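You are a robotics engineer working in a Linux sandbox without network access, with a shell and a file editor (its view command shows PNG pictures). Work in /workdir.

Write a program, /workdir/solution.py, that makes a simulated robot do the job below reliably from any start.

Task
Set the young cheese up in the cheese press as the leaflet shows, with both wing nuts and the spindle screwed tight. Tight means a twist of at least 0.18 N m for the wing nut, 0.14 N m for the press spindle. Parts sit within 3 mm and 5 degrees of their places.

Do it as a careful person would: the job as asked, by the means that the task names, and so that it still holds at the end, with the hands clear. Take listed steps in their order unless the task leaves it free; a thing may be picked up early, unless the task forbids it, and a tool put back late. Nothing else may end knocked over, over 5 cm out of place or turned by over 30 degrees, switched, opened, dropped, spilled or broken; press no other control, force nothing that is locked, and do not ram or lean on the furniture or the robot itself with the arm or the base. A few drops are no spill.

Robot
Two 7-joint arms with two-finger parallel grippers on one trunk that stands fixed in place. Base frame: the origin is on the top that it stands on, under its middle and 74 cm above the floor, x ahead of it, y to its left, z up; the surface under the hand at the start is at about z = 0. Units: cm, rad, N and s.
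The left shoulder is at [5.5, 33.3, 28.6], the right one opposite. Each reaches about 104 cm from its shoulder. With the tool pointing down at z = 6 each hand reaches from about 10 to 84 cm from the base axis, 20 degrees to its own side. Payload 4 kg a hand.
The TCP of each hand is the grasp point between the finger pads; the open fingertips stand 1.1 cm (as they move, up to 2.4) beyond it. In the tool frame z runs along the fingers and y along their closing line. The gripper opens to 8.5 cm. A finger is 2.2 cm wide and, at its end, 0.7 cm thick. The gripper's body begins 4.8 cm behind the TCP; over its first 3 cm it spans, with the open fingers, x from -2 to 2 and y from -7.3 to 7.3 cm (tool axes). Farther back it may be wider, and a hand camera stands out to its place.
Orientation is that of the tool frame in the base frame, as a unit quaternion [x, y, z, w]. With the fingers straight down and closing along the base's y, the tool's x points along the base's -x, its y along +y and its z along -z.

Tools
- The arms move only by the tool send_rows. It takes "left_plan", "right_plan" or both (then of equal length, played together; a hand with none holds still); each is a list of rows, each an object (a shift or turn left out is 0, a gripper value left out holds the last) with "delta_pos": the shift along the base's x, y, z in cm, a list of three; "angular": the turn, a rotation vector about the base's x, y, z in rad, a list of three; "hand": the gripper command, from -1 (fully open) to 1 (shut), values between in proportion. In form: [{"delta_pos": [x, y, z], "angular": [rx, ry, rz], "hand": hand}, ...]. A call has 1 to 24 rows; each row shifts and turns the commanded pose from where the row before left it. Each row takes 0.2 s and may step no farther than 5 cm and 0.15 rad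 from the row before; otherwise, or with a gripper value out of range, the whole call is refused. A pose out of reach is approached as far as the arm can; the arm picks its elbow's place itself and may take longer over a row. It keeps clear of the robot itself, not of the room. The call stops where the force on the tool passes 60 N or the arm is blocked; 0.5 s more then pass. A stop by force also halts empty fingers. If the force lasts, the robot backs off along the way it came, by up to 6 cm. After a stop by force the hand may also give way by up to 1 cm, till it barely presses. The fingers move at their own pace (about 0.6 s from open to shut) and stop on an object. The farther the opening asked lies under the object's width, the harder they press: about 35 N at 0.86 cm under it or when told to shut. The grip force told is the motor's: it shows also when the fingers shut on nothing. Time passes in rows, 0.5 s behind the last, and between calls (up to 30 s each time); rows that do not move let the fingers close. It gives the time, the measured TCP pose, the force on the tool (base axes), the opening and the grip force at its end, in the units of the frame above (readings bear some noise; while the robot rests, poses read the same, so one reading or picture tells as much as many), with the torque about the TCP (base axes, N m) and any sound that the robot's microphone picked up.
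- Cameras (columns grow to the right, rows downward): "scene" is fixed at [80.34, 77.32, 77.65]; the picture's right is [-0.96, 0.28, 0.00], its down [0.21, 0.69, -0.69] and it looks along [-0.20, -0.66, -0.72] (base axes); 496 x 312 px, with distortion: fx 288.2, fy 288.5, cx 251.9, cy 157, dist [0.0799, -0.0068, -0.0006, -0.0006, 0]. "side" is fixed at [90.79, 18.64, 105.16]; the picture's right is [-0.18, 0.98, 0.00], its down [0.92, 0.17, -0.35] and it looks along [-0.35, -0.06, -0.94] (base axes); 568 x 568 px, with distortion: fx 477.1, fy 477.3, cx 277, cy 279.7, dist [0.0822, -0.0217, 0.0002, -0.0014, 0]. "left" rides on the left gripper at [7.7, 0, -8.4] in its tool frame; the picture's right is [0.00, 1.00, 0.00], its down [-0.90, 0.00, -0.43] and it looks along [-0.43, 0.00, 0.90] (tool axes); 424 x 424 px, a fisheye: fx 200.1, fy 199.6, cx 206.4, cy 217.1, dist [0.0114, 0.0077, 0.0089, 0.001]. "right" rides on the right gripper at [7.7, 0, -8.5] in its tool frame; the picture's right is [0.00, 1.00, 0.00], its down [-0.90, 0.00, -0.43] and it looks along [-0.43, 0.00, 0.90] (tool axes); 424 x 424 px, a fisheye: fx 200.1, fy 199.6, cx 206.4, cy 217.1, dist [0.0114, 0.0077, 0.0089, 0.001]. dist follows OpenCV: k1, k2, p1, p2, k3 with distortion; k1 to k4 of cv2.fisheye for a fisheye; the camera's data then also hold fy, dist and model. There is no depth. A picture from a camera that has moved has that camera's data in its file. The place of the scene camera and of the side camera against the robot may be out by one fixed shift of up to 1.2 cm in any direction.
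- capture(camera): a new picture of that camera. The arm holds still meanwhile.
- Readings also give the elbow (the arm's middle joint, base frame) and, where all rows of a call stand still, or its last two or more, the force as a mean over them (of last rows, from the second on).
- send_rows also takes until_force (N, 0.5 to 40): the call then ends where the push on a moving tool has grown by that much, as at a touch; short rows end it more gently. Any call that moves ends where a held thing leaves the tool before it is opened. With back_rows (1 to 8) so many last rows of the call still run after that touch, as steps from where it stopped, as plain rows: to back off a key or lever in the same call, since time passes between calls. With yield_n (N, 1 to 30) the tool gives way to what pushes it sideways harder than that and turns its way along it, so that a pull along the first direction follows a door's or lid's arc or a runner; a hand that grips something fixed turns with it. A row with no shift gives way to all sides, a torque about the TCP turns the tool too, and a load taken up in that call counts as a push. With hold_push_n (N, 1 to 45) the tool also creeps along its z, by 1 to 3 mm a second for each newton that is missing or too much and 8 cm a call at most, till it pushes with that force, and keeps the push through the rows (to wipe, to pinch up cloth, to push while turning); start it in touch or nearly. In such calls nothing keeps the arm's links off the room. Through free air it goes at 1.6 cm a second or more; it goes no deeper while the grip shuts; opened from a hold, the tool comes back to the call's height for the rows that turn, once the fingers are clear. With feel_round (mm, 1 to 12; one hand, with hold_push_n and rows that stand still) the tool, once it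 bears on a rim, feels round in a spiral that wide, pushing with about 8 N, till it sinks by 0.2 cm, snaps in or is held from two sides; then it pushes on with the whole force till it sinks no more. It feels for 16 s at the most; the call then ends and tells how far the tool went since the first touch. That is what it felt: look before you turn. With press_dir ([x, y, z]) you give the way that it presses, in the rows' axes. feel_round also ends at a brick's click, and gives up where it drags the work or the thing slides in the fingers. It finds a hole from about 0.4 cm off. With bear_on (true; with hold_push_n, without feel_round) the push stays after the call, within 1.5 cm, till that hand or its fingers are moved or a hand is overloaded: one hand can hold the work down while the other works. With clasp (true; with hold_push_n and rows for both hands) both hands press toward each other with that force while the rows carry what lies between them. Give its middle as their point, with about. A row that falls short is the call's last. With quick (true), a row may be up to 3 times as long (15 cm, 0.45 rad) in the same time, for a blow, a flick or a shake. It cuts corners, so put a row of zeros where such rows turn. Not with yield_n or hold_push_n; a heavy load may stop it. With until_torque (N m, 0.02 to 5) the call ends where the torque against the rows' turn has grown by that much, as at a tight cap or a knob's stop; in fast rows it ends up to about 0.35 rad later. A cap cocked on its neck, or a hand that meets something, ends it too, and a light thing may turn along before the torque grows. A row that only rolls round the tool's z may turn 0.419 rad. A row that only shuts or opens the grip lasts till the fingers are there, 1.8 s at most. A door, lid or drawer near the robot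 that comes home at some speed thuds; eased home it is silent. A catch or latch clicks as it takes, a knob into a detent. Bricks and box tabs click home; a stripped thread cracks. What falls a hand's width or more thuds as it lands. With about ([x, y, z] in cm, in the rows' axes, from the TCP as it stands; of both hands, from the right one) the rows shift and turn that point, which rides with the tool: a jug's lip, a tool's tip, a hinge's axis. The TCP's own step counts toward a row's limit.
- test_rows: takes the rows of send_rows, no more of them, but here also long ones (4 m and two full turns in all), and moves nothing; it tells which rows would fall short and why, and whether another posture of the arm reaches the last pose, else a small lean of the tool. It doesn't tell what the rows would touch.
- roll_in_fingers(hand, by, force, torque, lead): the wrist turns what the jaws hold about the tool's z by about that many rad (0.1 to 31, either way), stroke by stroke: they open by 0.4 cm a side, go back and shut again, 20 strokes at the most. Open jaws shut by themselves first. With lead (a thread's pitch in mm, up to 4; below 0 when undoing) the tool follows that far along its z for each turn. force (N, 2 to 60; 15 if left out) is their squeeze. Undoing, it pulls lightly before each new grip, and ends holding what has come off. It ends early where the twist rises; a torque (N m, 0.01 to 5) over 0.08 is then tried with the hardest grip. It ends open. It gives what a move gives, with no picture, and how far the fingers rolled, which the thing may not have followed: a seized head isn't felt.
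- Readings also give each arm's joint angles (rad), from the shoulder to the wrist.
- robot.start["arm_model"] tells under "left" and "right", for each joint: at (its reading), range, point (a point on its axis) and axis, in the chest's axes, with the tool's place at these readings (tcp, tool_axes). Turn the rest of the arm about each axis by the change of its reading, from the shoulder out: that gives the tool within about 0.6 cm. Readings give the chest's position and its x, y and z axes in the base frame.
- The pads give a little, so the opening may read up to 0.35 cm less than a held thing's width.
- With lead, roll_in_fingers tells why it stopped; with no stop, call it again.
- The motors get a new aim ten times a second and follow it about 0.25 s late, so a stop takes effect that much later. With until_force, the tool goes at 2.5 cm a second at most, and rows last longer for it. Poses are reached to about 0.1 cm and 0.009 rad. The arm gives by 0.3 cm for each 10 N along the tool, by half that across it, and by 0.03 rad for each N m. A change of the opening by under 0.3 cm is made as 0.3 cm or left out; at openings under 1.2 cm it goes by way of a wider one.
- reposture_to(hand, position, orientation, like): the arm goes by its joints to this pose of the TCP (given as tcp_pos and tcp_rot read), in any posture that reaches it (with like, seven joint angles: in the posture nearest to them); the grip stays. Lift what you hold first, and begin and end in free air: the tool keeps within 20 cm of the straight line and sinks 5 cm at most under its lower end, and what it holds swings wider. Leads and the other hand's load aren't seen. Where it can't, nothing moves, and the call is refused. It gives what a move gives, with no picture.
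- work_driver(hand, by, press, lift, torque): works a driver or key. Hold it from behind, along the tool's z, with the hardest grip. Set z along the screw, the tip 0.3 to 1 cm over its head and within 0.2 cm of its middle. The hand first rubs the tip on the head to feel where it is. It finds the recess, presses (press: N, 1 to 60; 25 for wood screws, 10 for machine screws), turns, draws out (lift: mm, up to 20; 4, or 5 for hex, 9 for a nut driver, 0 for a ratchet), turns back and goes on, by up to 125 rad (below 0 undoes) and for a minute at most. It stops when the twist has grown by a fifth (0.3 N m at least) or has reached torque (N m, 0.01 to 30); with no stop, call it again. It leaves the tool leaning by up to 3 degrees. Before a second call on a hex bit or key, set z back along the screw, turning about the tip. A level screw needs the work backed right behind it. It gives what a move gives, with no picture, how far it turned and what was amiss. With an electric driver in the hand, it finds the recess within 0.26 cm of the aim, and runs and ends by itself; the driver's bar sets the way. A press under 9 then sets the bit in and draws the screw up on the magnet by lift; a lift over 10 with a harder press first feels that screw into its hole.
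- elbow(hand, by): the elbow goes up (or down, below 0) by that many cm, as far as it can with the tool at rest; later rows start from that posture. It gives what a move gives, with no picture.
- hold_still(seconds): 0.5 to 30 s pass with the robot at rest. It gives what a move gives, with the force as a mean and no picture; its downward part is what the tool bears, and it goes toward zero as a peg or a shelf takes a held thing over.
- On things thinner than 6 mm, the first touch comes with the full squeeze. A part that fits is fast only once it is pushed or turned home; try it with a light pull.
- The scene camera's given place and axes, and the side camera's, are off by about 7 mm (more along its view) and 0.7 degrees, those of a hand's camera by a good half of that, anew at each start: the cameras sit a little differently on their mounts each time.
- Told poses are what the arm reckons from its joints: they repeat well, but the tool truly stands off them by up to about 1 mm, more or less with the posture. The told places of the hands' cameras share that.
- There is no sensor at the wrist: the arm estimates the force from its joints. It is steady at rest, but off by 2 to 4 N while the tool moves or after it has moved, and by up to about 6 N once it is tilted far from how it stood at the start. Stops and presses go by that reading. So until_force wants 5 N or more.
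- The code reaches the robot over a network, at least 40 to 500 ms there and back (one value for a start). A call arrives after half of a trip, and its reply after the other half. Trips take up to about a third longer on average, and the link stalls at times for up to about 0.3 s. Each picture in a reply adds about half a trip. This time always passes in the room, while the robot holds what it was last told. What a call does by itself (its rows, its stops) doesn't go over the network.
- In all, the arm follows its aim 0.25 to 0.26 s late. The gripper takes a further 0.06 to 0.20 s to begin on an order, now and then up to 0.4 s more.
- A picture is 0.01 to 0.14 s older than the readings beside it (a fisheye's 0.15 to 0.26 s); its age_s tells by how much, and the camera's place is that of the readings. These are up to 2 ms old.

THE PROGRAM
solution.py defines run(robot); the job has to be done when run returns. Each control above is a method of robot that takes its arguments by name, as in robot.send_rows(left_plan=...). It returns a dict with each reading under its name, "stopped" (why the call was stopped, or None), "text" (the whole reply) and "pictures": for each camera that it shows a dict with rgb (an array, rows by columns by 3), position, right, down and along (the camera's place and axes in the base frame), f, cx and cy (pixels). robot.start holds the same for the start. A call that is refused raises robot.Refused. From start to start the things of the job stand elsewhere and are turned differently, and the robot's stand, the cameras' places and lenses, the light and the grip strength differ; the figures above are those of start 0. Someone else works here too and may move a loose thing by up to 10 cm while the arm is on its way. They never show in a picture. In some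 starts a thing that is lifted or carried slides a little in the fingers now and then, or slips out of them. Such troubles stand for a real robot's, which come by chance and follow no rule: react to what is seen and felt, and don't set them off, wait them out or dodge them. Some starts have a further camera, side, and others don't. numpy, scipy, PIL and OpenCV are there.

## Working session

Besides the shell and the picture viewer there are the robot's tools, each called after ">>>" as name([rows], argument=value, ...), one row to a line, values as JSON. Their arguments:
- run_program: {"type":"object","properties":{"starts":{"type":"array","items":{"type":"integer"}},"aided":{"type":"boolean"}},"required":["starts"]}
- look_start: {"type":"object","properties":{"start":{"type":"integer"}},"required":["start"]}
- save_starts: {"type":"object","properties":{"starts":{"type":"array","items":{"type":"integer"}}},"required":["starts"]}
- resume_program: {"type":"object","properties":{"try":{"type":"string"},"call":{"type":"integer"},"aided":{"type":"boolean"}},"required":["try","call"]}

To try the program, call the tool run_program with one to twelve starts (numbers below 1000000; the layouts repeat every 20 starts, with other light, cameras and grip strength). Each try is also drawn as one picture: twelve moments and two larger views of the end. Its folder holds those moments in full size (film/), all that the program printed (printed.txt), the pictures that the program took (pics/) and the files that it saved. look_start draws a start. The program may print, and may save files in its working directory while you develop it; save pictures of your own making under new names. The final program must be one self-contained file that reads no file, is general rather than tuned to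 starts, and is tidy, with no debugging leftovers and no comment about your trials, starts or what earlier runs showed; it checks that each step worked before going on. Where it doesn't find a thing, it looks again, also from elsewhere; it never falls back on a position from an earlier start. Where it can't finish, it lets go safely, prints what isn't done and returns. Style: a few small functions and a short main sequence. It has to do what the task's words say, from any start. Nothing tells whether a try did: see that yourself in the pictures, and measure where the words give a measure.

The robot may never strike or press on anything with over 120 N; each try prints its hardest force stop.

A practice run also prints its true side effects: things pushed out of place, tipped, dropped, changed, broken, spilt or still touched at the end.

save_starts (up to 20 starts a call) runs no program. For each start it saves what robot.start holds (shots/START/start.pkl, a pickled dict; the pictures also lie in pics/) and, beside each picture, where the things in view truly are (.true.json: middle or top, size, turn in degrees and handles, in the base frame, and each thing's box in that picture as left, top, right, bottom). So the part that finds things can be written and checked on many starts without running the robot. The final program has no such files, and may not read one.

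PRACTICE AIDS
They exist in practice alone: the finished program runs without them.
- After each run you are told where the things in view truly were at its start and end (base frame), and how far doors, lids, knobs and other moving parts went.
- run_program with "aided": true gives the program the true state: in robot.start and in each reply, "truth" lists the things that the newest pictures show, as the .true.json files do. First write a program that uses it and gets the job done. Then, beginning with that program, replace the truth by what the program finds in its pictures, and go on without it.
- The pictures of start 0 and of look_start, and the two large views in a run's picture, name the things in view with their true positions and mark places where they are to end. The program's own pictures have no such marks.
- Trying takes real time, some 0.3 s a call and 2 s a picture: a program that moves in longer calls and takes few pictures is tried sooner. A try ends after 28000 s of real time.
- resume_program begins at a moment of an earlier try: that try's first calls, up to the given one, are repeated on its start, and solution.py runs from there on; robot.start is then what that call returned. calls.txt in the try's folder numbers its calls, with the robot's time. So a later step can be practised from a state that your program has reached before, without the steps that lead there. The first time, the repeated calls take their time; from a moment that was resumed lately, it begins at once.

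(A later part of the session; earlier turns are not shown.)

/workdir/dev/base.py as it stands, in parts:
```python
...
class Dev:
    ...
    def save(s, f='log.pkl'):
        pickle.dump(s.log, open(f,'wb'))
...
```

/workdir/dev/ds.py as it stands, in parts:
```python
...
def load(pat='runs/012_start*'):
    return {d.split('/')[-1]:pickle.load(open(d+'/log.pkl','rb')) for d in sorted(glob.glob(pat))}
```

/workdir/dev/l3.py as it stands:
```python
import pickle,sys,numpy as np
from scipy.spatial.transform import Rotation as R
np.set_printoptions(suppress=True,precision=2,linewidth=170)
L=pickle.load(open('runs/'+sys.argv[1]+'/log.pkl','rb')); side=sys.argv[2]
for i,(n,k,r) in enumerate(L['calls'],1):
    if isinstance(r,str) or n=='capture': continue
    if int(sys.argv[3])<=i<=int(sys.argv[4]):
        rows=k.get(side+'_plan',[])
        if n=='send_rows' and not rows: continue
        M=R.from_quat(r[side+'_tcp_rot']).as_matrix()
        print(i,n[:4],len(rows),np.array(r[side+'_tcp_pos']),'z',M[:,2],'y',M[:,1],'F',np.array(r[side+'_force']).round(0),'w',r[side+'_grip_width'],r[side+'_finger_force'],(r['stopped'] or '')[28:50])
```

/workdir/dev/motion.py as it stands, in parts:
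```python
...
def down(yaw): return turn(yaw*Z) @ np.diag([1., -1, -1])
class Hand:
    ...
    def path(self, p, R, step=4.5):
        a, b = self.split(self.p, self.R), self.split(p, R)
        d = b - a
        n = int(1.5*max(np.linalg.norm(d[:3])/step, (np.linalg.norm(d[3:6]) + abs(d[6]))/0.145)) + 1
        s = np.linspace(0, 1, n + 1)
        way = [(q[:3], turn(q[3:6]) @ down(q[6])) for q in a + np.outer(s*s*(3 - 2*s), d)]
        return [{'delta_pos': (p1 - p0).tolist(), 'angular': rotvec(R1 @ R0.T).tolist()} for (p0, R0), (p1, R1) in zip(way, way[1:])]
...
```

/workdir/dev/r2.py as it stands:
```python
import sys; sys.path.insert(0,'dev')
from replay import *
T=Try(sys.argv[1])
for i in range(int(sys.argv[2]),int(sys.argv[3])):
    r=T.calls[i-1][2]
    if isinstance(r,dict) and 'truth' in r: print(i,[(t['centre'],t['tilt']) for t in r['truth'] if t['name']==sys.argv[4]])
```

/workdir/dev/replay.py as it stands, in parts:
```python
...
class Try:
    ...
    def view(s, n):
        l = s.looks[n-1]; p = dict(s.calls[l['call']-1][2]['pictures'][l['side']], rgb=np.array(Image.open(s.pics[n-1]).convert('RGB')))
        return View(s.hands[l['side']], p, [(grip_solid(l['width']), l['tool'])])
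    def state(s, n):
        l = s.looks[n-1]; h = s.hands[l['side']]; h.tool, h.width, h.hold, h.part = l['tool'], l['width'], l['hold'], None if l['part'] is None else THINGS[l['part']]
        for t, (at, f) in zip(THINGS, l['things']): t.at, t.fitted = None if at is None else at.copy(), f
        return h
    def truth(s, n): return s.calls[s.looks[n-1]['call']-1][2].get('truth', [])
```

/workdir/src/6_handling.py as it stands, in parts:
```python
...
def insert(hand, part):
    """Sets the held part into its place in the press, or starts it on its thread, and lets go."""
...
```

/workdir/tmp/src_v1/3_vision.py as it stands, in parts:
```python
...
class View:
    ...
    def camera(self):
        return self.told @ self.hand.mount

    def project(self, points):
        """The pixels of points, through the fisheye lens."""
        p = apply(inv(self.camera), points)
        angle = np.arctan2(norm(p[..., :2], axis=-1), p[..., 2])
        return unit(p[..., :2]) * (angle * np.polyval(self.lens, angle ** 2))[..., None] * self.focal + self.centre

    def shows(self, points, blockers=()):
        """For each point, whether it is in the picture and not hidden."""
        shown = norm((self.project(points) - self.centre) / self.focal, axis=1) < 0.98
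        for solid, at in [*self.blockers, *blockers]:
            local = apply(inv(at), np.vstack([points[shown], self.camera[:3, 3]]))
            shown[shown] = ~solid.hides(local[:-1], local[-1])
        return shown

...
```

>>> run_program(starts=[117,115,113,110,104,109,7,12,43,44], aided=true)

```text
start 117: the program ran to its end; ended at 587 s after 275 calls; force stops 0; side effects: none; picture: runs/031_start117/film.png
truly, at the start (base frame, cm): cheese press middle [48.9, -3.5, 7.5], turned -63.0 degrees; draining disc middle [61.5, -24.5, 2.0], turned 90.0 degrees; cheese mould middle [67.4, -44.6, 3.3], turned 9.0 degrees; young cheese middle [50.9, -22.0, 3.0], turned 48.0 degrees; wooden follower middle [40.5, -38.4, 2.8], turned -21.0 degrees; crossbar middle [62.3, 41.1, 1.6], turned 76.0 degrees; press spindle middle [45.2, 35.2, 3.3], turned -92.0 degrees; wing nut middle [49.3, 10.6, 1.1], turned -6.0 degrees; wing nut middle [46.3, 44.1, 0.8], turned 14.0 degrees; mould parts board middle [54.0, -30.5, 0.8], turned 90.0 degrees; spindle parts board middle [54.0, 28.5, 1.9], turned 90.0 degrees; cheese press leaflet middle [24.8, -1.5, 13.3], turned 83.0 degrees
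truly, at the end (base frame, cm): cheese press middle [48.9, -3.5, 7.5], turned -63.0 degrees; draining disc middle [48.9, -3.6, 2.2], turned 145.0 degrees; cheese mould middle [48.9, -3.6, 5.4], turned 153.0 degrees; young cheese middle [48.9, -3.6, 4.8], turned 93.0 degrees; wooden follower middle [48.9, -3.6, 8.9], turned 18.0 degrees; crossbar middle [62.3, 41.1, 1.6], turned 76.0 degrees; press spindle middle [45.2, 35.2, 3.3], turned -92.0 degrees; wing nut middle [49.3, 10.6, 1.1], turned -6.0 degrees; wing nut middle [46.3, 44.1, 0.8], turned 14.0 degrees; mould parts board middle [54.0, -30.5, 0.8], turned 90.0 degrees; spindle parts board middle [54.0, 28.5, 1.9], turned 90.0 degrees
Gave up: harness stop. Not done: crossbar, wing nut, wing nut, spindle
calls 275 shots 58 real 930 cpu 44 mem 283

start 115: the program ran to its end; ended at 507 s after 258 calls; force stops 0; side effects: none; picture: runs/031_start115/film.png
truly, at the start (base frame, cm): cheese press middle [43.7, -5.8, 7.5], turned 83.0 degrees; draining disc middle [56.1, -26.6, 2.0], turned 85.0 degrees; cheese mould middle [55.2, -42.3, 3.6], turned -49.0 degrees; young cheese middle [47.0, -34.0, 3.0], turned 166.0 degrees; wooden follower middle [40.4, -42.1, 2.8], turned 177.0 degrees; crossbar middle [58.7, 27.1, 1.6], turned -84.0 degrees; press spindle middle [51.9, 22.3, 3.3], turned 69.0 degrees; wing nut middle [44.8, 8.3, 1.1], turned -49.0 degrees; wing nut middle [49.5, 34.5, 1.9], turned 106.0 degrees; spindle parts board middle [49.0, 23.5, 1.9], turned 90.0 degrees; mould parts board middle [48.1, -31.9, 0.8], turned 85.0 degrees; cheese press leaflet middle [19.8, -6.8, 13.3], turned 91.0 degrees
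truly, at the end (base frame, cm): cheese press middle [43.7, -5.8, 7.5], turned 83.0 degrees; draining disc middle [43.7, -5.7, 2.2], turned 119.0 degrees; cheese mould middle [43.7, -5.8, 5.4], turned 5.0 degrees; young cheese middle [43.6, -5.7, 4.8], turned -155.0 degrees; wooden follower middle [43.7, -5.8, 8.9], turned -126.0 degrees; crossbar middle [58.7, 27.1, 1.6], turned -84.0 degrees; press spindle middle [51.9, 22.3, 3.3], turned 69.0 degrees; wing nut middle [44.8, 8.3, 1.1], turned -49.0 degrees; wing nut middle [49.5, 34.5, 1.9], turned 106.0 degrees; mould parts board middle [48.1, -31.9, 0.8], turned 85.0 degrees; spindle parts board middle [49.0, 23.5, 1.9], turned 90.0 degrees
Gave up: harness stop. Not done: crossbar, wing nut, wing nut, spindle
calls 258 shots 58 real 893 cpu 62 mem 285

start 113: the program ran to its end; ended at 598 s after 290 calls; force stops 0; side effects: none; picture: runs/031_start113/film.png
truly, at the start (base frame, cm): cheese press middle [48.1, 0.8, 7.5], turned -30.0 degrees; draining disc middle [58.8, -25.7, 2.0], turned 93.0 degrees; cheese mould middle [65.3, -36.1, 3.6], turned 20.0 degrees; young cheese middle [43.5, -32.5, 3.0], turned -89.0 degrees; wooden follower middle [53.7, -36.5, 2.8], turned -100.0 degrees; crossbar middle [63.1, 32.5, 1.6], turned 86.0 degrees; press spindle middle [47.6, 33.9, 3.3], turned -68.0 degrees; wing nut middle [50.9, 17.7, 1.9], turned 4.0 degrees; wing nut middle [49.1, 42.3, 1.1], turned -90.0 degrees; cheese press leaflet middle [25.0, -1.0, 13.3], turned 90.0 degrees; spindle parts board middle [52.9, 27.9, 1.9], turned 89.0 degrees; mould parts board middle [51.7, -32.2, 0.8], turned 93.0 degrees
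truly, at the end (base frame, cm): cheese press middle [48.1, 0.8, 7.5], turned -30.0 degrees; draining disc middle [48.2, 0.8, 2.2], turned 110.0 degrees; cheese mould middle [48.2, 0.7, 5.4], turned 53.0 degrees; young cheese middle [48.1, 0.7, 4.8], turned -74.0 degrees; wooden follower middle [48.2, 0.7, 8.9], turned -58.0 degrees; crossbar middle [63.1, 32.5, 1.6], turned 86.0 degrees; press spindle middle [47.6, 33.9, 3.3], turned -68.0 degrees; wing nut middle [50.9, 17.7, 1.9], turned 4.0 degrees; wing nut middle [49.1, 42.3, 1.1], turned -90.0 degrees; mould parts board middle [51.7, -32.2, 0.8], turned 93.0 degrees; spindle parts board middle [52.9, 27.9, 1.9], turned 89.0 degrees
Trying the mould again: the mould slipped out of the fingers
Gave up: harness stop. Not done: crossbar, wing nut, wing nut, spindle
calls 290 shots 63 real 953 cpu 42 mem 283

start 110: the program ran to its end; ended at 568 s after 287 calls; force stops 0; side effects: none; picture: runs/031_start110/film.png
truly, at the start (base frame, cm): cheese press middle [50.5, -3.1, 7.5], turned 15.0 degrees; draining disc middle [60.8, -25.8, 2.0], turned 87.0 degrees; cheese mould middle [49.2, -34.6, 3.6], turned -73.0 degrees; young cheese middle [44.3, -23.9, 3.0], turned -137.0 degrees; wooden follower middle [42.8, -42.4, 2.8], turned 72.0 degrees; crossbar middle [62.5, 30.5, 1.6], turned -69.0 degrees; press spindle middle [47.2, 38.6, 3.3], turned 87.0 degrees; wing nut middle [53.3, 10.4, 1.1], turned 107.0 degrees; wing nut middle [53.2, 42.7, 1.3], turned -123.0 degrees; cheese press leaflet middle [25.1, 8.2, 13.3], turned 85.0 degrees; spindle parts board middle [54.0, 28.5, 1.9], turned 90.0 degrees; mould parts board middle [52.9, -31.4, 0.8], turned 87.0 degrees
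truly, at the end (base frame, cm): cheese press middle [50.5, -3.1, 7.5], turned 15.0 degrees; draining disc middle [50.5, -3.2, 2.2], turned 143.0 degrees; cheese mould middle [50.5, -3.2, 5.4], turned -14.0 degrees; young cheese middle [50.4, -3.2, 4.8], turned -105.0 degrees; wooden follower middle [50.5, -3.1, 8.9], turned 122.0 degrees; crossbar middle [62.5, 30.5, 1.6], turned -69.0 degrees; press spindle middle [47.2, 38.6, 3.3], turned 87.0 degrees; wing nut middle [53.3, 10.4, 1.1], turned 107.0 degrees; wing nut middle [53.2, 42.7, 1.3], turned -123.0 degrees; mould parts board middle [52.9, -31.4, 0.8], turned 87.0 degrees; spindle parts board middle [54.0, 28.5, 1.9], turned 90.0 degrees; cheese press leaflet middle [25.1, 8.2, 13.3], turned 85.0 degrees
truly, parts that move: kitchen door lever turns from 0 (shut) to 40 (open) degrees: -0 at the start, -0 to -0 on the way, -0 at the end
Trying the cheese again: the cheese slipped out of the fingers
Gave up: harness stop. Not done: crossbar, wing nut, wing nut, spindle
calls 287 shots 63 real 931 cpu 64 mem 283

start 104: the program ran to its end; ended at 545 s after 266 calls; force stops 0; side effects: none; picture: runs/031_start104/film.png
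truly, at the start (base frame, cm): cheese press middle [39.2, -2.7, 7.5], turned 92.0 degrees; draining disc middle [56.1, -27.1, 2.0], turned 87.0 degrees; cheese mould middle [60.4, -35.4, 3.6], turned -88.0 degrees; young cheese middle [51.3, -18.8, 2.8], turned -110.0 degrees; wooden follower middle [35.6, -20.3, 2.8], turned -154.0 degrees; crossbar middle [50.2, 34.5, 1.6], turned -179.0 degrees; press spindle middle [40.5, 28.5, 4.7], turned 90.0 degrees; wing nut middle [47.5, 13.0, 0.8], turned 26.0 degrees; wing nut middle [52.2, 44.3, 0.8], turned 179.0 degrees; spindle parts board middle [49.0, 28.5, 1.9], turned 90.0 degrees; mould parts board middle [48.2, -32.7, 0.8], turned 87.0 degrees; cheese press leaflet middle [19.7, 1.2, 13.3], turned 91.0 degrees
truly, at the end (base frame, cm): cheese press middle [39.2, -2.7, 7.5], turned 92.0 degrees; draining disc middle [39.2, -2.8, 2.2], turned 154.0 degrees; cheese mould middle [39.3, -2.7, 5.4], turned -47.0 degrees; young cheese middle [39.2, -2.7, 4.8], turned -151.0 degrees; wooden follower middle [39.2, -2.7, 8.9], turned -126.0 degrees; crossbar middle [50.2, 34.5, 1.6], turned -179.0 degrees; press spindle middle [40.5, 28.5, 4.7], turned 90.0 degrees; wing nut middle [47.5, 13.0, 0.8], turned 26.0 degrees; wing nut middle [52.2, 44.3, 0.8], turned 179.0 degrees; mould parts board middle [48.2, -32.7, 0.8], turned 87.0 degrees; spindle parts board middle [49.0, 28.5, 1.9], turned 90.0 degrees
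Gave up: harness stop. Not done: crossbar, wing nut, wing nut, spindle
calls 266 shots 58 real 903 cpu 40 mem 283

start 109: the program ran to its end; ended at 551 s after 256 calls; force stops 0; side effects: none; picture: runs/031_start109/film.png
truly, at the start (base frame, cm): cheese press middle [51.7, -0.9, 7.5], turned -7.0 degrees; draining disc middle [59.5, -18.1, 2.0], turned 102.0 degrees; cheese mould middle [38.7, -22.1, 3.6], turned -175.0 degrees; young cheese middle [53.2, -20.4, 3.0], turned 13.0 degrees; wooden follower middle [59.1, -30.9, 2.8], turned 139.0 degrees; crossbar middle [63.7, 37.6, 1.6], turned -94.0 degrees; press spindle middle [47.0, 42.7, 3.3], turned 154.0 degrees; wing nut middle [58.1, 24.1, 1.9], turned -28.0 degrees; wing nut middle [53.7, 44.6, 1.9], turned -94.0 degrees; spindle parts board middle [52.9, 34.0, 1.9], turned 94.0 degrees; mould parts board middle [53.4, -25.5, 0.8], turned 102.0 degrees; cheese press leaflet middle [25.0, 4.0, 13.3], turned 90.0 degrees
truly, at the end (base frame, cm): cheese press middle [51.7, -0.9, 7.5], turned -7.0 degrees; draining disc middle [51.7, -1.0, 2.2], turned 129.0 degrees; cheese mould middle [51.8, -1.0, 5.4], turned -159.0 degrees; young cheese middle [51.7, -1.1, 4.8], turned 48.0 degrees; wooden follower middle [51.8, -1.0, 8.9], turned 179.0 degrees; crossbar middle [63.7, 37.6, 1.6], turned -94.0 degrees; press spindle middle [47.0, 42.7, 3.3], turned 154.0 degrees; wing nut middle [58.1, 24.1, 1.9], turned -28.0 degrees; wing nut middle [53.7, 44.6, 1.9], turned -94.0 degrees; spindle parts board middle [52.9, 34.0, 1.9], turned 94.0 degrees; mould parts board middle [53.4, -25.5, 0.8], turned 102.0 degrees; kitchen door lever middle [22.9, -74.4, 28.1], turned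 to -0.0 degrees (shut 0.0, open 40.0)
truly, parts that move: kitchen door lever turns from 0 (shut) to 40 (open) degrees: -0 at the start, -0 to -0 on the way, -0 at the end
Gave up: harness stop. Not done: crossbar, wing nut, wing nut, spindle
calls 256 shots 58 real 884 cpu 42 mem 285

start 7: the program ran to its end; ended at 615 s after 295 calls; force stops 0; side effects: none; picture: runs/031_start7/film.png
truly, at the start (base frame, cm): cheese press middle [45.5, 1.7, 7.5], turned 146.0 degrees; draining disc middle [56.5, -24.5, 2.0], turned 90.0 degrees; cheese mould middle [32.6, -36.0, 3.3], turned -111.0 degrees; young cheese middle [45.9, -15.0, 2.5], turned 1.0 degrees; wooden follower middle [34.2, -16.7, 2.6], turned -12.0 degrees; crossbar middle [48.5, 41.3, 1.6], turned 175.0 degrees; press spindle middle [47.8, 35.5, 3.3], turned 86.0 degrees; wing nut middle [50.6, 16.4, 1.9], turned 47.0 degrees; wing nut middle [58.9, 35.4, 1.9], turned -162.0 degrees; mould parts board middle [49.0, -30.5, 0.8], turned 90.0 degrees; spindle parts board middle [51.8, 29.3, 1.9], turned 84.0 degrees; cheese press leaflet middle [19.9, 6.2, 13.3], turned 90.0 degrees
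truly, at the end (base frame, cm): cheese press middle [45.5, 1.7, 7.5], turned 146.0 degrees; draining disc middle [45.5, 1.6, 2.2], turned 104.0 degrees; cheese mould middle [45.6, 1.6, 5.4], turned -89.0 degrees; young cheese middle [45.6, 1.7, 4.8], turned -53.0 degrees; wooden follower middle [45.6, 1.7, 8.9], turned 1.0 degrees; crossbar middle [48.5, 41.3, 1.6], turned 175.0 degrees; press spindle middle [47.8, 35.5, 3.3], turned 86.0 degrees; wing nut middle [50.6, 16.4, 1.9], turned 47.0 degrees; wing nut middle [58.9, 35.4, 1.9], turned -162.0 degrees; mould parts board middle [49.0, -30.5, 0.8], turned 90.0 degrees; spindle parts board middle [51.8, 29.3, 1.9], turned 84.0 degrees
Trying the mould again: the mould does not sit right in the fingers
Gave up: harness stop. Not done: crossbar, wing nut, wing nut, spindle
calls 295 shots 67 real 969 cpu 43 mem 283

start 12: the program ran to its end; ended at 553 s after 269 calls; force stops 0; side effects: none; picture: runs/031_start12/film.png
truly, at the start (base frame, cm): cheese press middle [49.1, -2.4, 7.5], turned -8.0 degrees; draining disc middle [60.3, -22.1, 2.0], turned 92.0 degrees; cheese mould middle [40.9, -22.5, 3.6], turned 54.0 degrees; young cheese middle [44.2, -14.7, 2.8], turned 123.0 degrees; wooden follower middle [39.3, -34.2, 2.8], turned 46.0 degrees; crossbar middle [63.4, 27.6, 1.6], turned 91.0 degrees; press spindle middle [48.9, 35.1, 3.3], turned 107.0 degrees; wing nut middle [58.4, 20.3, 1.9], turned -1.0 degrees; wing nut middle [56.4, 38.3, 1.9], turned -174.0 degrees; cheese press leaflet middle [24.8, 0.4, 13.3], turned 89.0 degrees; mould parts board middle [53.0, -28.4, 0.8], turned 92.0 degrees; spindle parts board middle [53.9, 27.4, 1.9], turned 91.0 degrees
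truly, at the end (base frame, cm): cheese press middle [49.1, -2.4, 7.5], turned -8.0 degrees; draining disc middle [49.1, -2.5, 2.2], turned 121.0 degrees; cheese mould middle [49.1, -2.5, 5.4], turned 64.0 degrees; young cheese middle [49.1, -2.5, 4.8], turned 79.0 degrees; wooden follower middle [49.1, -2.5, 8.9], turned 87.0 degrees; crossbar middle [63.4, 27.6, 1.6], turned 91.0 degrees; press spindle middle [48.9, 35.1, 3.3], turned 107.0 degrees; wing nut middle [58.4, 20.3, 1.9], turned -1.0 degrees; wing nut middle [56.4, 38.3, 1.9], turned -174.0 degrees; mould parts board middle [53.0, -28.4, 0.8], turned 92.0 degrees; spindle parts board middle [53.9, 27.4, 1.9], turned 91.0 degrees
Gave up: harness stop. Not done: crossbar, wing nut, wing nut, spindle
calls 269 shots 58 real 894 cpu 44 mem 283

start 43: the program ran to its end; ended at 569 s after 259 calls; force stops 0; side effects: none; picture: runs/031_start43/film.png
truly, at the start (base frame, cm): cheese press middle [49.7, -3.6, 7.5], turned -46.0 degrees; draining disc middle [61.5, -29.5, 2.0], turned 90.0 degrees; cheese mould middle [66.5, -43.8, 3.6], turned 168.0 degrees; young cheese middle [48.2, -20.4, 2.6], turned -107.0 degrees; wooden follower middle [41.8, -41.7, 2.8], turned -18.0 degrees; crossbar middle [64.9, 33.1, 1.6], turned -109.0 degrees; press spindle middle [45.9, 24.3, 4.7], turned 93.0 degrees; wing nut middle [51.2, 17.2, 1.9], turned 12.0 degrees; wing nut middle [52.0, 25.9, 1.9], turned -120.0 degrees; mould parts board middle [54.0, -35.5, 0.8], turned 90.0 degrees; spindle parts board middle [54.4, 24.8, 1.9], turned 93.0 degrees; cheese press leaflet middle [27.0, -10.1, 13.3], turned 89.0 degrees
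truly, at the end (base frame, cm): cheese press middle [49.7, -3.6, 7.5], turned -46.0 degrees; draining disc middle [49.6, -3.7, 2.2], turned 93.0 degrees; cheese mould middle [49.7, -3.7, 5.4], turned -178.0 degrees; young cheese middle [49.7, -3.7, 4.8], turned -173.0 degrees; wooden follower middle [49.7, -3.7, 8.9], turned 25.0 degrees; crossbar middle [64.9, 33.1, 1.6], turned -109.0 degrees; press spindle middle [45.9, 24.3, 4.7], turned 93.0 degrees; wing nut middle [51.2, 17.2, 1.9], turned 12.0 degrees; wing nut middle [52.0, 25.9, 1.9], turned -120.0 degrees; mould parts board middle [54.0, -35.5, 0.8], turned 90.0 degrees; spindle parts board middle [54.4, 24.8, 1.9], turned 93.0 degrees; cheese press leaflet middle [27.0, -10.1, 13.3], turned 89.0 degrees
Gave up: harness stop. Not done: crossbar, wing nut, wing nut, spindle
calls 259 shots 58 real 969 cpu 74 mem 283

start 44: the program ran to its end; ended at 539 s after 266 calls; force stops 0; side effects: none; picture: runs/031_start44/film.png
truly, at the start (base frame, cm): cheese press middle [39.2, -2.7, 7.5], turned 92.0 degrees; draining disc middle [56.1, -27.1, 2.0], turned 87.0 degrees; cheese mould middle [60.4, -35.4, 3.6], turned -88.0 degrees; young cheese middle [51.3, -18.9, 2.8], turned -110.0 degrees; wooden follower middle [35.6, -20.3, 2.8], turned -154.0 degrees; crossbar middle [50.2, 34.5, 1.6], turned -179.0 degrees; press spindle middle [40.5, 28.5, 4.7], turned 90.0 degrees; wing nut middle [47.5, 13.0, 0.8], turned 26.0 degrees; wing nut middle [52.2, 44.2, 0.8], turned 179.0 degrees; spindle parts board middle [49.0, 28.5, 1.9], turned 90.0 degrees; mould parts board middle [48.2, -32.7, 0.8], turned 87.0 degrees; cheese press leaflet middle [19.7, 1.2, 13.3], turned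 91.0 degrees
truly, at the end (base frame, cm): cheese press middle [39.2, -2.7, 7.5], turned 92.0 degrees; draining disc middle [39.1, -2.7, 2.2], turned 149.0 degrees; cheese mould middle [39.2, -2.8, 5.4], turned -47.0 degrees; young cheese middle [39.2, -2.7, 4.8], turned -148.0 degrees; wooden follower middle [39.2, -2.7, 8.9], turned -140.0 degrees; crossbar middle [50.2, 34.5, 1.6], turned -179.0 degrees; press spindle middle [40.5, 28.5, 4.7], turned 90.0 degrees; wing nut middle [47.5, 13.0, 0.8], turned 26.0 degrees; wing nut middle [52.2, 44.2, 0.8], turned 179.0 degrees; mould parts board middle [48.2, -32.7, 0.8], turned 87.0 degrees; spindle parts board middle [49.0, 28.5, 1.9], turned 90.0 degrees
Gave up: harness stop. Not done: crossbar, wing nut, wing nut, spindle
calls 266 shots 58 real 875 cpu 49 mem 285
```

```bash
cd /workdir && export OMP_NUM_THREADS=1 && python3 dev/t2.py 031 2>/dev/null; for r in runs/031_*; do echo -n "$r "; grep -aE "stirred|in press follower|lowered follower" $r/dev.txt | sed -E 's/^(\[[0-9/]*\])*//' | tr -s ' ' | tr '\n' '|'; echo; done; grep -a -B8 "does not sit right" runs/031_start7/dev.txt | cut -c1-160
```

```text
031_start104 m:+0+2   .    .  | c:+1+0 +3-1   .  | e:+1+0 +0+0 +0+0
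031_start109 m:+0-1   .    .  | c:+0-1 -1-1   .  | e:+1-1 +0-2 +1-1
031_start110 m:-1-1   .    .  | c:-1+1 -1+1   .  | e:+0-1 -1-1 +0+0
031_start113 m:+0-1   .    .  | c:+0-2 -2-2   .  | e:+1-1 +0-1 +1-1
031_start115 m:+1+0   .    .  | c:-1+1 -2-1   .  | e:+0+0 -1+1 +0+0
031_start117 m:+0+1   .    .  | c:-1+1 -2+0   .  | e:+0-1 +0-1 +0-1
031_start12  m:-1-1   .    .  | c:-1-1 -2-2   .  | e:+0-1 +0-1 +0-1
031_start43  m:+0-1   .    .  | c:-1-1 -3-2   .  | e:+0-1 +0-1 +0-1
031_start44  m:+0+0   .    .  | c:+0+0 +0+0   .  | e:+0-1 +0+0 +0+0
031_start7   m:+0+0   .    .  | c:+0+0 +1+1   .  | e:+1-1 +1+0 +1+0
mould 10 rms/axis disc 0.066 mould 0.069 cheese 0.000 follower 0.000  cheese-mould 0.000 mean [-0.   -0.06 -0.01 -0.02   nan   nan   nan   nan]
cheese 10 rms/axis disc 0.062 mould 0.080 cheese 0.159 follower 0.000  cheese-mould 0.106 mean [-0.01 -0.06 -0.04 -0.02 -0.09 -0.07   nan   nan]
runs/031_start104 lowered follower False 0.07|stirred [ 0. 0. -7.03]| in press follower [-0.22 0.05 0.05] 2.2 0.68|
runs/031_start109 lowered follower False 0.12|stirred [-0.07 -0.01 -7.09]| in press follower [ 0.09 -0.22 0.05] 0.6 0.71|
runs/031_start110 lowered follower False 0.01|stirred [-0.04 0. -7.03]| in press follower [-0.06 -0.08 -0.04] 1.3 0.73|
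runs/031_start113 lowered follower False 0.06|stirred [ 0. 0.05 -7.07]| in press follower [-0.09 0.02 0.04] 2.1 0.71|
runs/031_start115 lowered follower False 0.16|stirred [-0.09 -0.01 -7.14]| in press follower [ 0.05 0.07 -0. ] 2.2 0.71|
runs/031_start117 lowered follower False 0.1|stirred [-0.09 0.02 -7.08]| in press follower [-0.06 -0.11 0.07] 2.4 0.74|
runs/031_start12 lowered follower False 0.04|stirred [-0.07 -0.02 -7.03]| in press follower [ 0.02 0.04 -0.06] 2.1 0.7|
runs/031_start43 lowered follower False -0.0|stirred [-0.06 0.11 -7.04]| in press follower [ 0. -0. -0.02] 1.8 0.69|
runs/031_start44 lowered follower False -0.0|stirred [-0.02 0.09 -7. ]| in press follower [ 0.06 0.04 -0.04] 2.3 0.71|
runs/031_start7 lowered follower False 0.02|stirred [-0.06 0.05 -7.05]| in press follower [ 0.01 -0.03 0.06] 1.7 0.69|
roomiest mould 17 3.6 5.8 [ 32.41 -36.07   5.71   0.01  -0.04   0.     0.05]
[129/32]  recheck mould [0.   0.01 0.  ] 11.8 0.91
  last view 0.88
[132/33]  recheck mould [0.   0.01 0.  ] 11.8 0.89
  last view 0.81
closed mould 5.8 17.9
roomiest mould 7 0.88 5.8 [45.74  1.66  7.73 -0.03  0.17  0.   -0.52]
[139/34]  held [0.   0.01 0.22] [ 0.25 -0.05 -1.24] 0.35
Trying the mould again: the mould does not sit right in the fingers
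```

```bash
cd /workdir && export OMP_NUM_THREADS=1 && cat dev/r1.py && python3 dev/r1.py 031_start7 MOULD 33 34 && python3 dev/r2.py 031_start7 31 36 'cheese mould' && python3 dev/l3.py 031_start7 right 130 146
```

```text
"""r1.py RUN shot shot ... : crops about the part named"""
import sys; sys.path.insert(0,'dev')
from replay import *
T=Try(sys.argv[1]); part=eval(sys.argv[2]); ims=[]
for n in map(int,sys.argv[3:]):
    h=T.state(n); ts=truths(T.truth(n),part)
    t=min(ts,key=lambda t:norm(t['centre']-centre(part,part.at))) if ts else None
    print(n,h.side,h.tool[:3,3],h.width,centre(part,part.at),round(tilt(part.at)),t and (t['centre'],t['tilt']))
    ims.append(draw(T.view(n),part.shape,part.at,size=330,half=int(os.environ.get("HALF",110)),dots=True))
while len(ims)%4: ims.append(ims[0]*0)
cv2.imwrite('tmp/p1.png',np.vstack([np.hstack(ims[i:i+4]) for i in range(0,len(ims),4)]))
33 right [ 32.45 -36.02   5.67] 7.25 [ 32.67 -36.05   3.35] 12 ([32.6, -36.0, 3.3], 12)
34 right [45.68  1.64 21.62] 5.8 [45.45  1.57 19.29] 0 ([45.1, 1.6, 18.3], 1)
31 [([32.6, -36.0, 3.3], 12)]
32 [([32.6, -36.0, 3.3], 12)]
33 [([32.6, -36.0, 3.3], 12)]
34 [([32.6, -36.0, 3.3], 12)]
35 [([32.6, -36.0, 3.3], 12)]
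130 send 9 [ 32.43 -36.02   5.66] z [ 0.04  0.01 -1.  ] y [-0.06 -1.   -0.01] F [ 1. -1. -1.] w 7.25 0.2 
131 hold 0 [ 32.45 -36.02   5.67] z [ 0.04  0.01 -1.  ] y [-0.06 -1.   -0.01] F [ 1. -1. -1.] w 7.25 0.1 
133 send 2 [ 32.44 -36.03   5.68] z [ 0.04  0.01 -1.  ] y [-0.05 -1.   -0.01] F [ 1. -1. -0.] w 5.8 17.9 
134 send 6 [ 32.43 -36.08   8.62] z [ 0.04  0.01 -1.  ] y [-0.05 -1.   -0.01] F [ 1. -0. -2.] w 5.8 19.3 
135 send 6 [ 32.39 -36.03  22.23] z [ 0.03  0.01 -1.  ] y [-0.05 -1.   -0.01] F [ 1. -1. -1.] w 5.8 19.0 
136 send 23 [45.83  1.64 22.19] z [-0.16 -0.03 -0.99] y [ 0.2  -0.98 -0.  ] F [ 0. -2. -1.] w 5.8 19.2 
137 send 2 [45.68  1.64 21.62] z [-0.16 -0.03 -0.99] y [ 0.2  -0.98 -0.  ] F [-0. -2. -1.] w 5.8 18.8 
138 hold 0 [45.68  1.64 21.62] z [-0.16 -0.03 -0.99] y [ 0.2  -0.98 -0.  ] F [-0. -2. -2.] w 5.8 18.8 
142 send 19 [ 52.18 -30.    21.6 ] z [-0.17 -0.03 -0.99] y [ 0.2  -0.98 -0.  ] F [ 1. -0. -1.] w 5.8 19.1 
143 send 24 [ 52.19 -29.99  13.92] z [-0.17 -0.03 -0.99] y [ 0.2  -0.98 -0.01] F [ 1. -1. -1.] w 5.8 18.6 
144 send 24 [ 52.18 -29.97   7.  ] z [-0.17 -0.03 -0.99] y [ 0.2  -0.98 -0.01] F [ 1. -1. -1.] w 5.8 19.2 d): the force on the t
145 send 2 [ 52.19 -29.97   6.99] z [-0.17 -0.03 -0.99] y [ 0.2  -0.98 -0.  ] F [ 1. -1. -1.] w 5.8 19.2 
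146 send 2 [ 52.19 -29.97   6.99] z [-0.17 -0.03 -0.99] y [ 0.2  -0.98 -0.  ] F [ 1. -1. -1.] w 6.79 0.0 
```

View /workdir/tmp/p1.png

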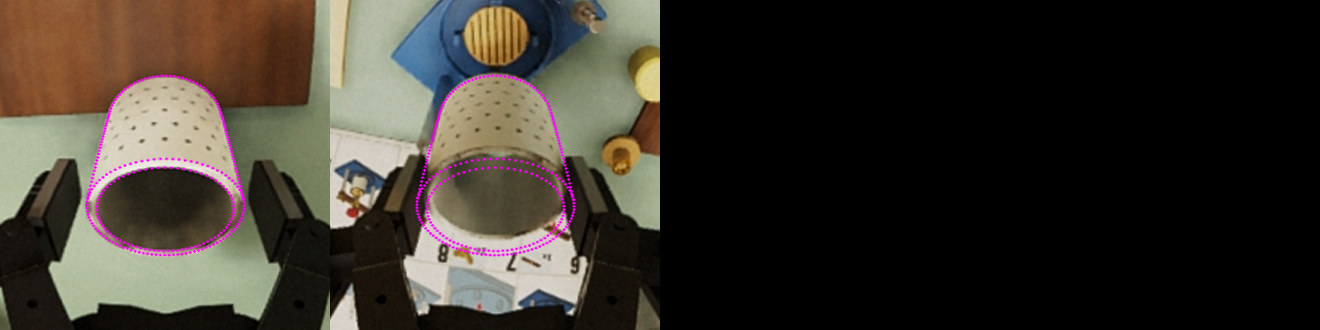

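```bash
cd /workdir && export OMP_NUM_THREADS=1 && cat > dev/t4.py <<'EOF'
import sys, pickle, glob, numpy as np
for d in sorted(sum((glob.glob('runs/%s*' % a) for a in sys.argv[1:]), [])):
    try: L=pickle.load(open(d+'/log.pkl','rb'))
    except Exception: continue
    out={}
    for l in L['looks']:
        for t in L['calls'][l['call']-1][2].get('truth',[]):
            if t['name'] in ('draining disc','cheese mould','young cheese','crossbar','wooden follower') and t['tilt']>60: out.setdefault(t['name'],set()).add(t['tilt'])
    if out: print(d[5:],out)
EOF
python3 dev/t4.py 023 024 025 027 028 031; for r in 029_start104 029_start107 029_start108 030_start110 030_start113; do ls runs/$r/pics | wc -l; done; ls runs/030_start110/pics | head -40 | tr '\n' ' '
```

```text
023_start5 {'wooden follower': {116}}
024_start16 {'crossbar': {90}}
024_start6 {'wooden follower': {116}}
025_start16 {'cheese mould': {90}}
027_start60 {'cheese mould': {90}, 'young cheese': {180}}
027_start61 {'crossbar': {179, 180, 173}}
027_start62 {'draining disc': {179, 180}}
027_start66 {'wooden follower': {116}}
027_start74 {'draining disc': {176, 179, 180}}
028_start60 {'wooden follower': {114, 116}}
028_start61 {'crossbar': {90}}
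028_start62 {'draining disc': {180}}
028_start66 {'draining disc': {154}}
028_start70 {'wooden follower': {116}}
028_start71 {'crossbar': {80}}
028_start74 {'draining disc': {180}}
282
304
316
314
262
000_left.json 000_left.png 000_right.json 000_right.png 000_scene.json 000_scene.png 000_side.json 000_side.png 011_left.json 011_left.png 015_left.json 015_left.png 018_left.json 018_left.png 023_left.json 023_left.png 030_right.json 030_right.png 034_right.json 034_right.png 037_right.json 037_right.png 042_right.json 042_right.png 049_left.json 049_left.png 053_left.json 053_left.png 057_left.json 057_left.png 060_left.json 060_left.png 064_left.json 064_left.png 072_right.json 072_right.png 076_right.json 076_right.png 080_right.json 080_right.png 
```

```bash
cd /workdir && export OMP_NUM_THREADS=1 && cat > dev/t5.py <<'EOF'
import sys; sys.path.insert(0,'dev')
from replay import *
ims=[]
for r in ('027_start62','027_start74','028_start62','028_start74'):
    T=Try(r); up,down=[],[]
    for n in range(19,min(len(T.looks),75)):
        ts=[t for t in T.truth(n) if t['name']=='draining disc']
        if not ts or T.looks[n-1]['part'] is not None: continue
        t=ts[0]; T.state(n); v=T.view(n); c=np.array(t['centre'])
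        if norm(v.camera[:3,3]-c)<24 and v.shows(c[None])[0]: (down if t['tilt']>150 else up).append((n,c,v))
    for n,c,v in up[:1]+down[:1]+down[2:3]+down[-1:]:
        x,y=v.project(c).round().astype(int); im=np.pad(v.rgb,((60,60),(60,60),(0,0)))[y:y+120,x:x+120]
        im=cv2.resize(im,(300,300),interpolation=cv2.INTER_CUBIC); cv2.putText(im,'%s %d'%(r,n),(3,14),0,.5,(255,0,0)); ims.append(im)
    while len(ims)%4: ims.append(ims[0]*0)
Image.fromarray(np.vstack([np.hstack(ims[i:i+4]) for i in range(0,len(ims),4)])).save('tmp/p1.png')
EOF
python3 dev/t5.py; ls tmp | grep -i leaf; ls *.png 2>/dev/null
```

```text
leaf.png
```

View /workdir/tmp/p1.png

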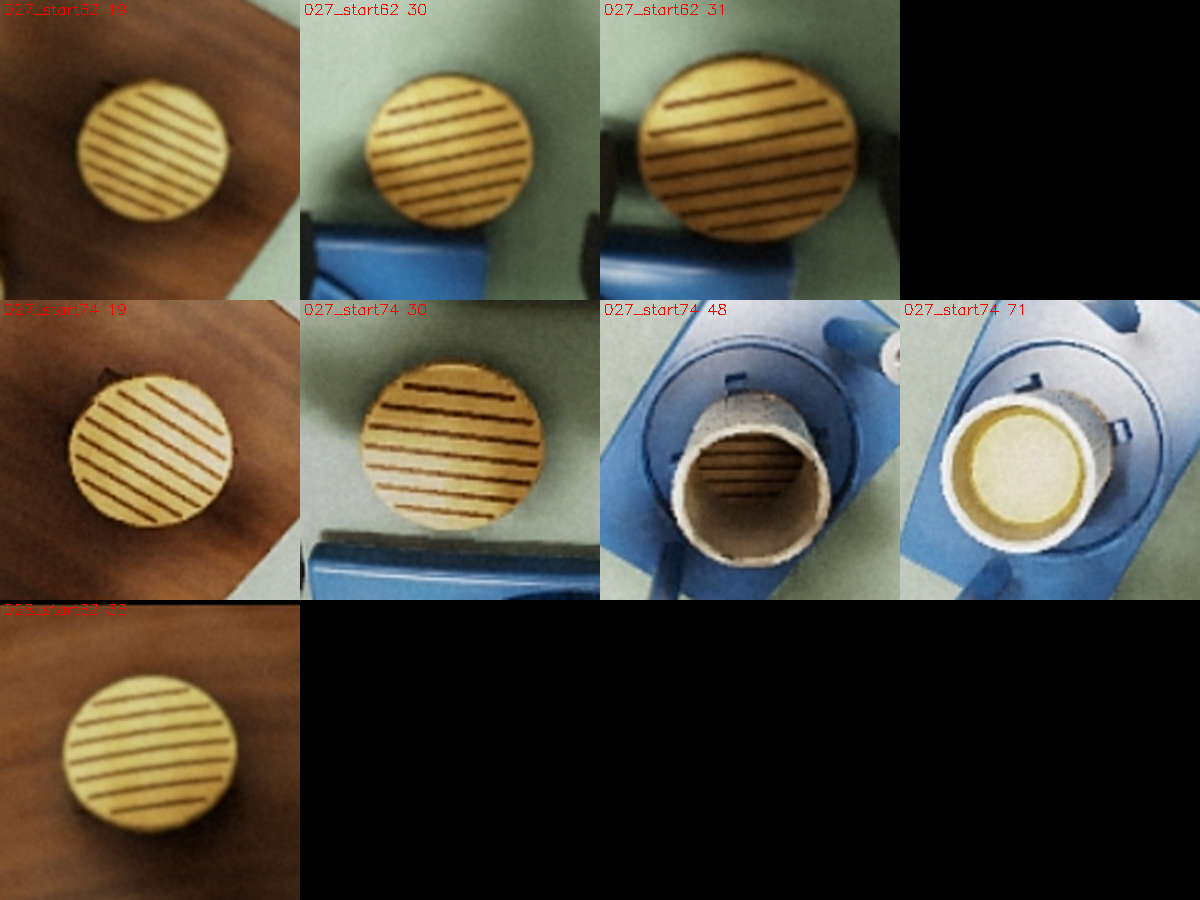

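```bash
cd /workdir && export OMP_NUM_THREADS=1 && python3 build.py final && awk 'length>120{print FNR": "length}' solution.py; grep -n "dev\b\|harness" solution.py; diff tmp/final_v1.py solution.py; python3 dev/regress.py 031_start43 2>&1 | tail -2 | cut -c1-200; cp solution.py tmp/final_v2.py
```

```text
1271 lines
1132a1133,1140
> def centre_cheese(hand):
>     """Takes the held follower round an inward spiral, so that the mould's wall shoves the cheese to the middle."""
>     middle = (PRESS.at - FOLLOWER.at)[:3, 3] * [1, 1, 0]
>     angles, radii = np.linspace(0, 8 * np.pi, 45), np.linspace(0.38, 0.15, 45)
>     spiral = middle + 0.3 * Z + np.c_[radii * np.cos(angles), radii * np.sin(angles), 0 * radii]
>     hand.send([row(step) for step in np.diff([0 * Z, *spiral, middle], axis=0)] + [{}] * 2)
> 
> 
1149a1158,1159
>             if part is FOLLOWER:
>                 centre_cheese(hand)
                ~~~~~~~~~~^^^^^
IndexError: list index out of range
```

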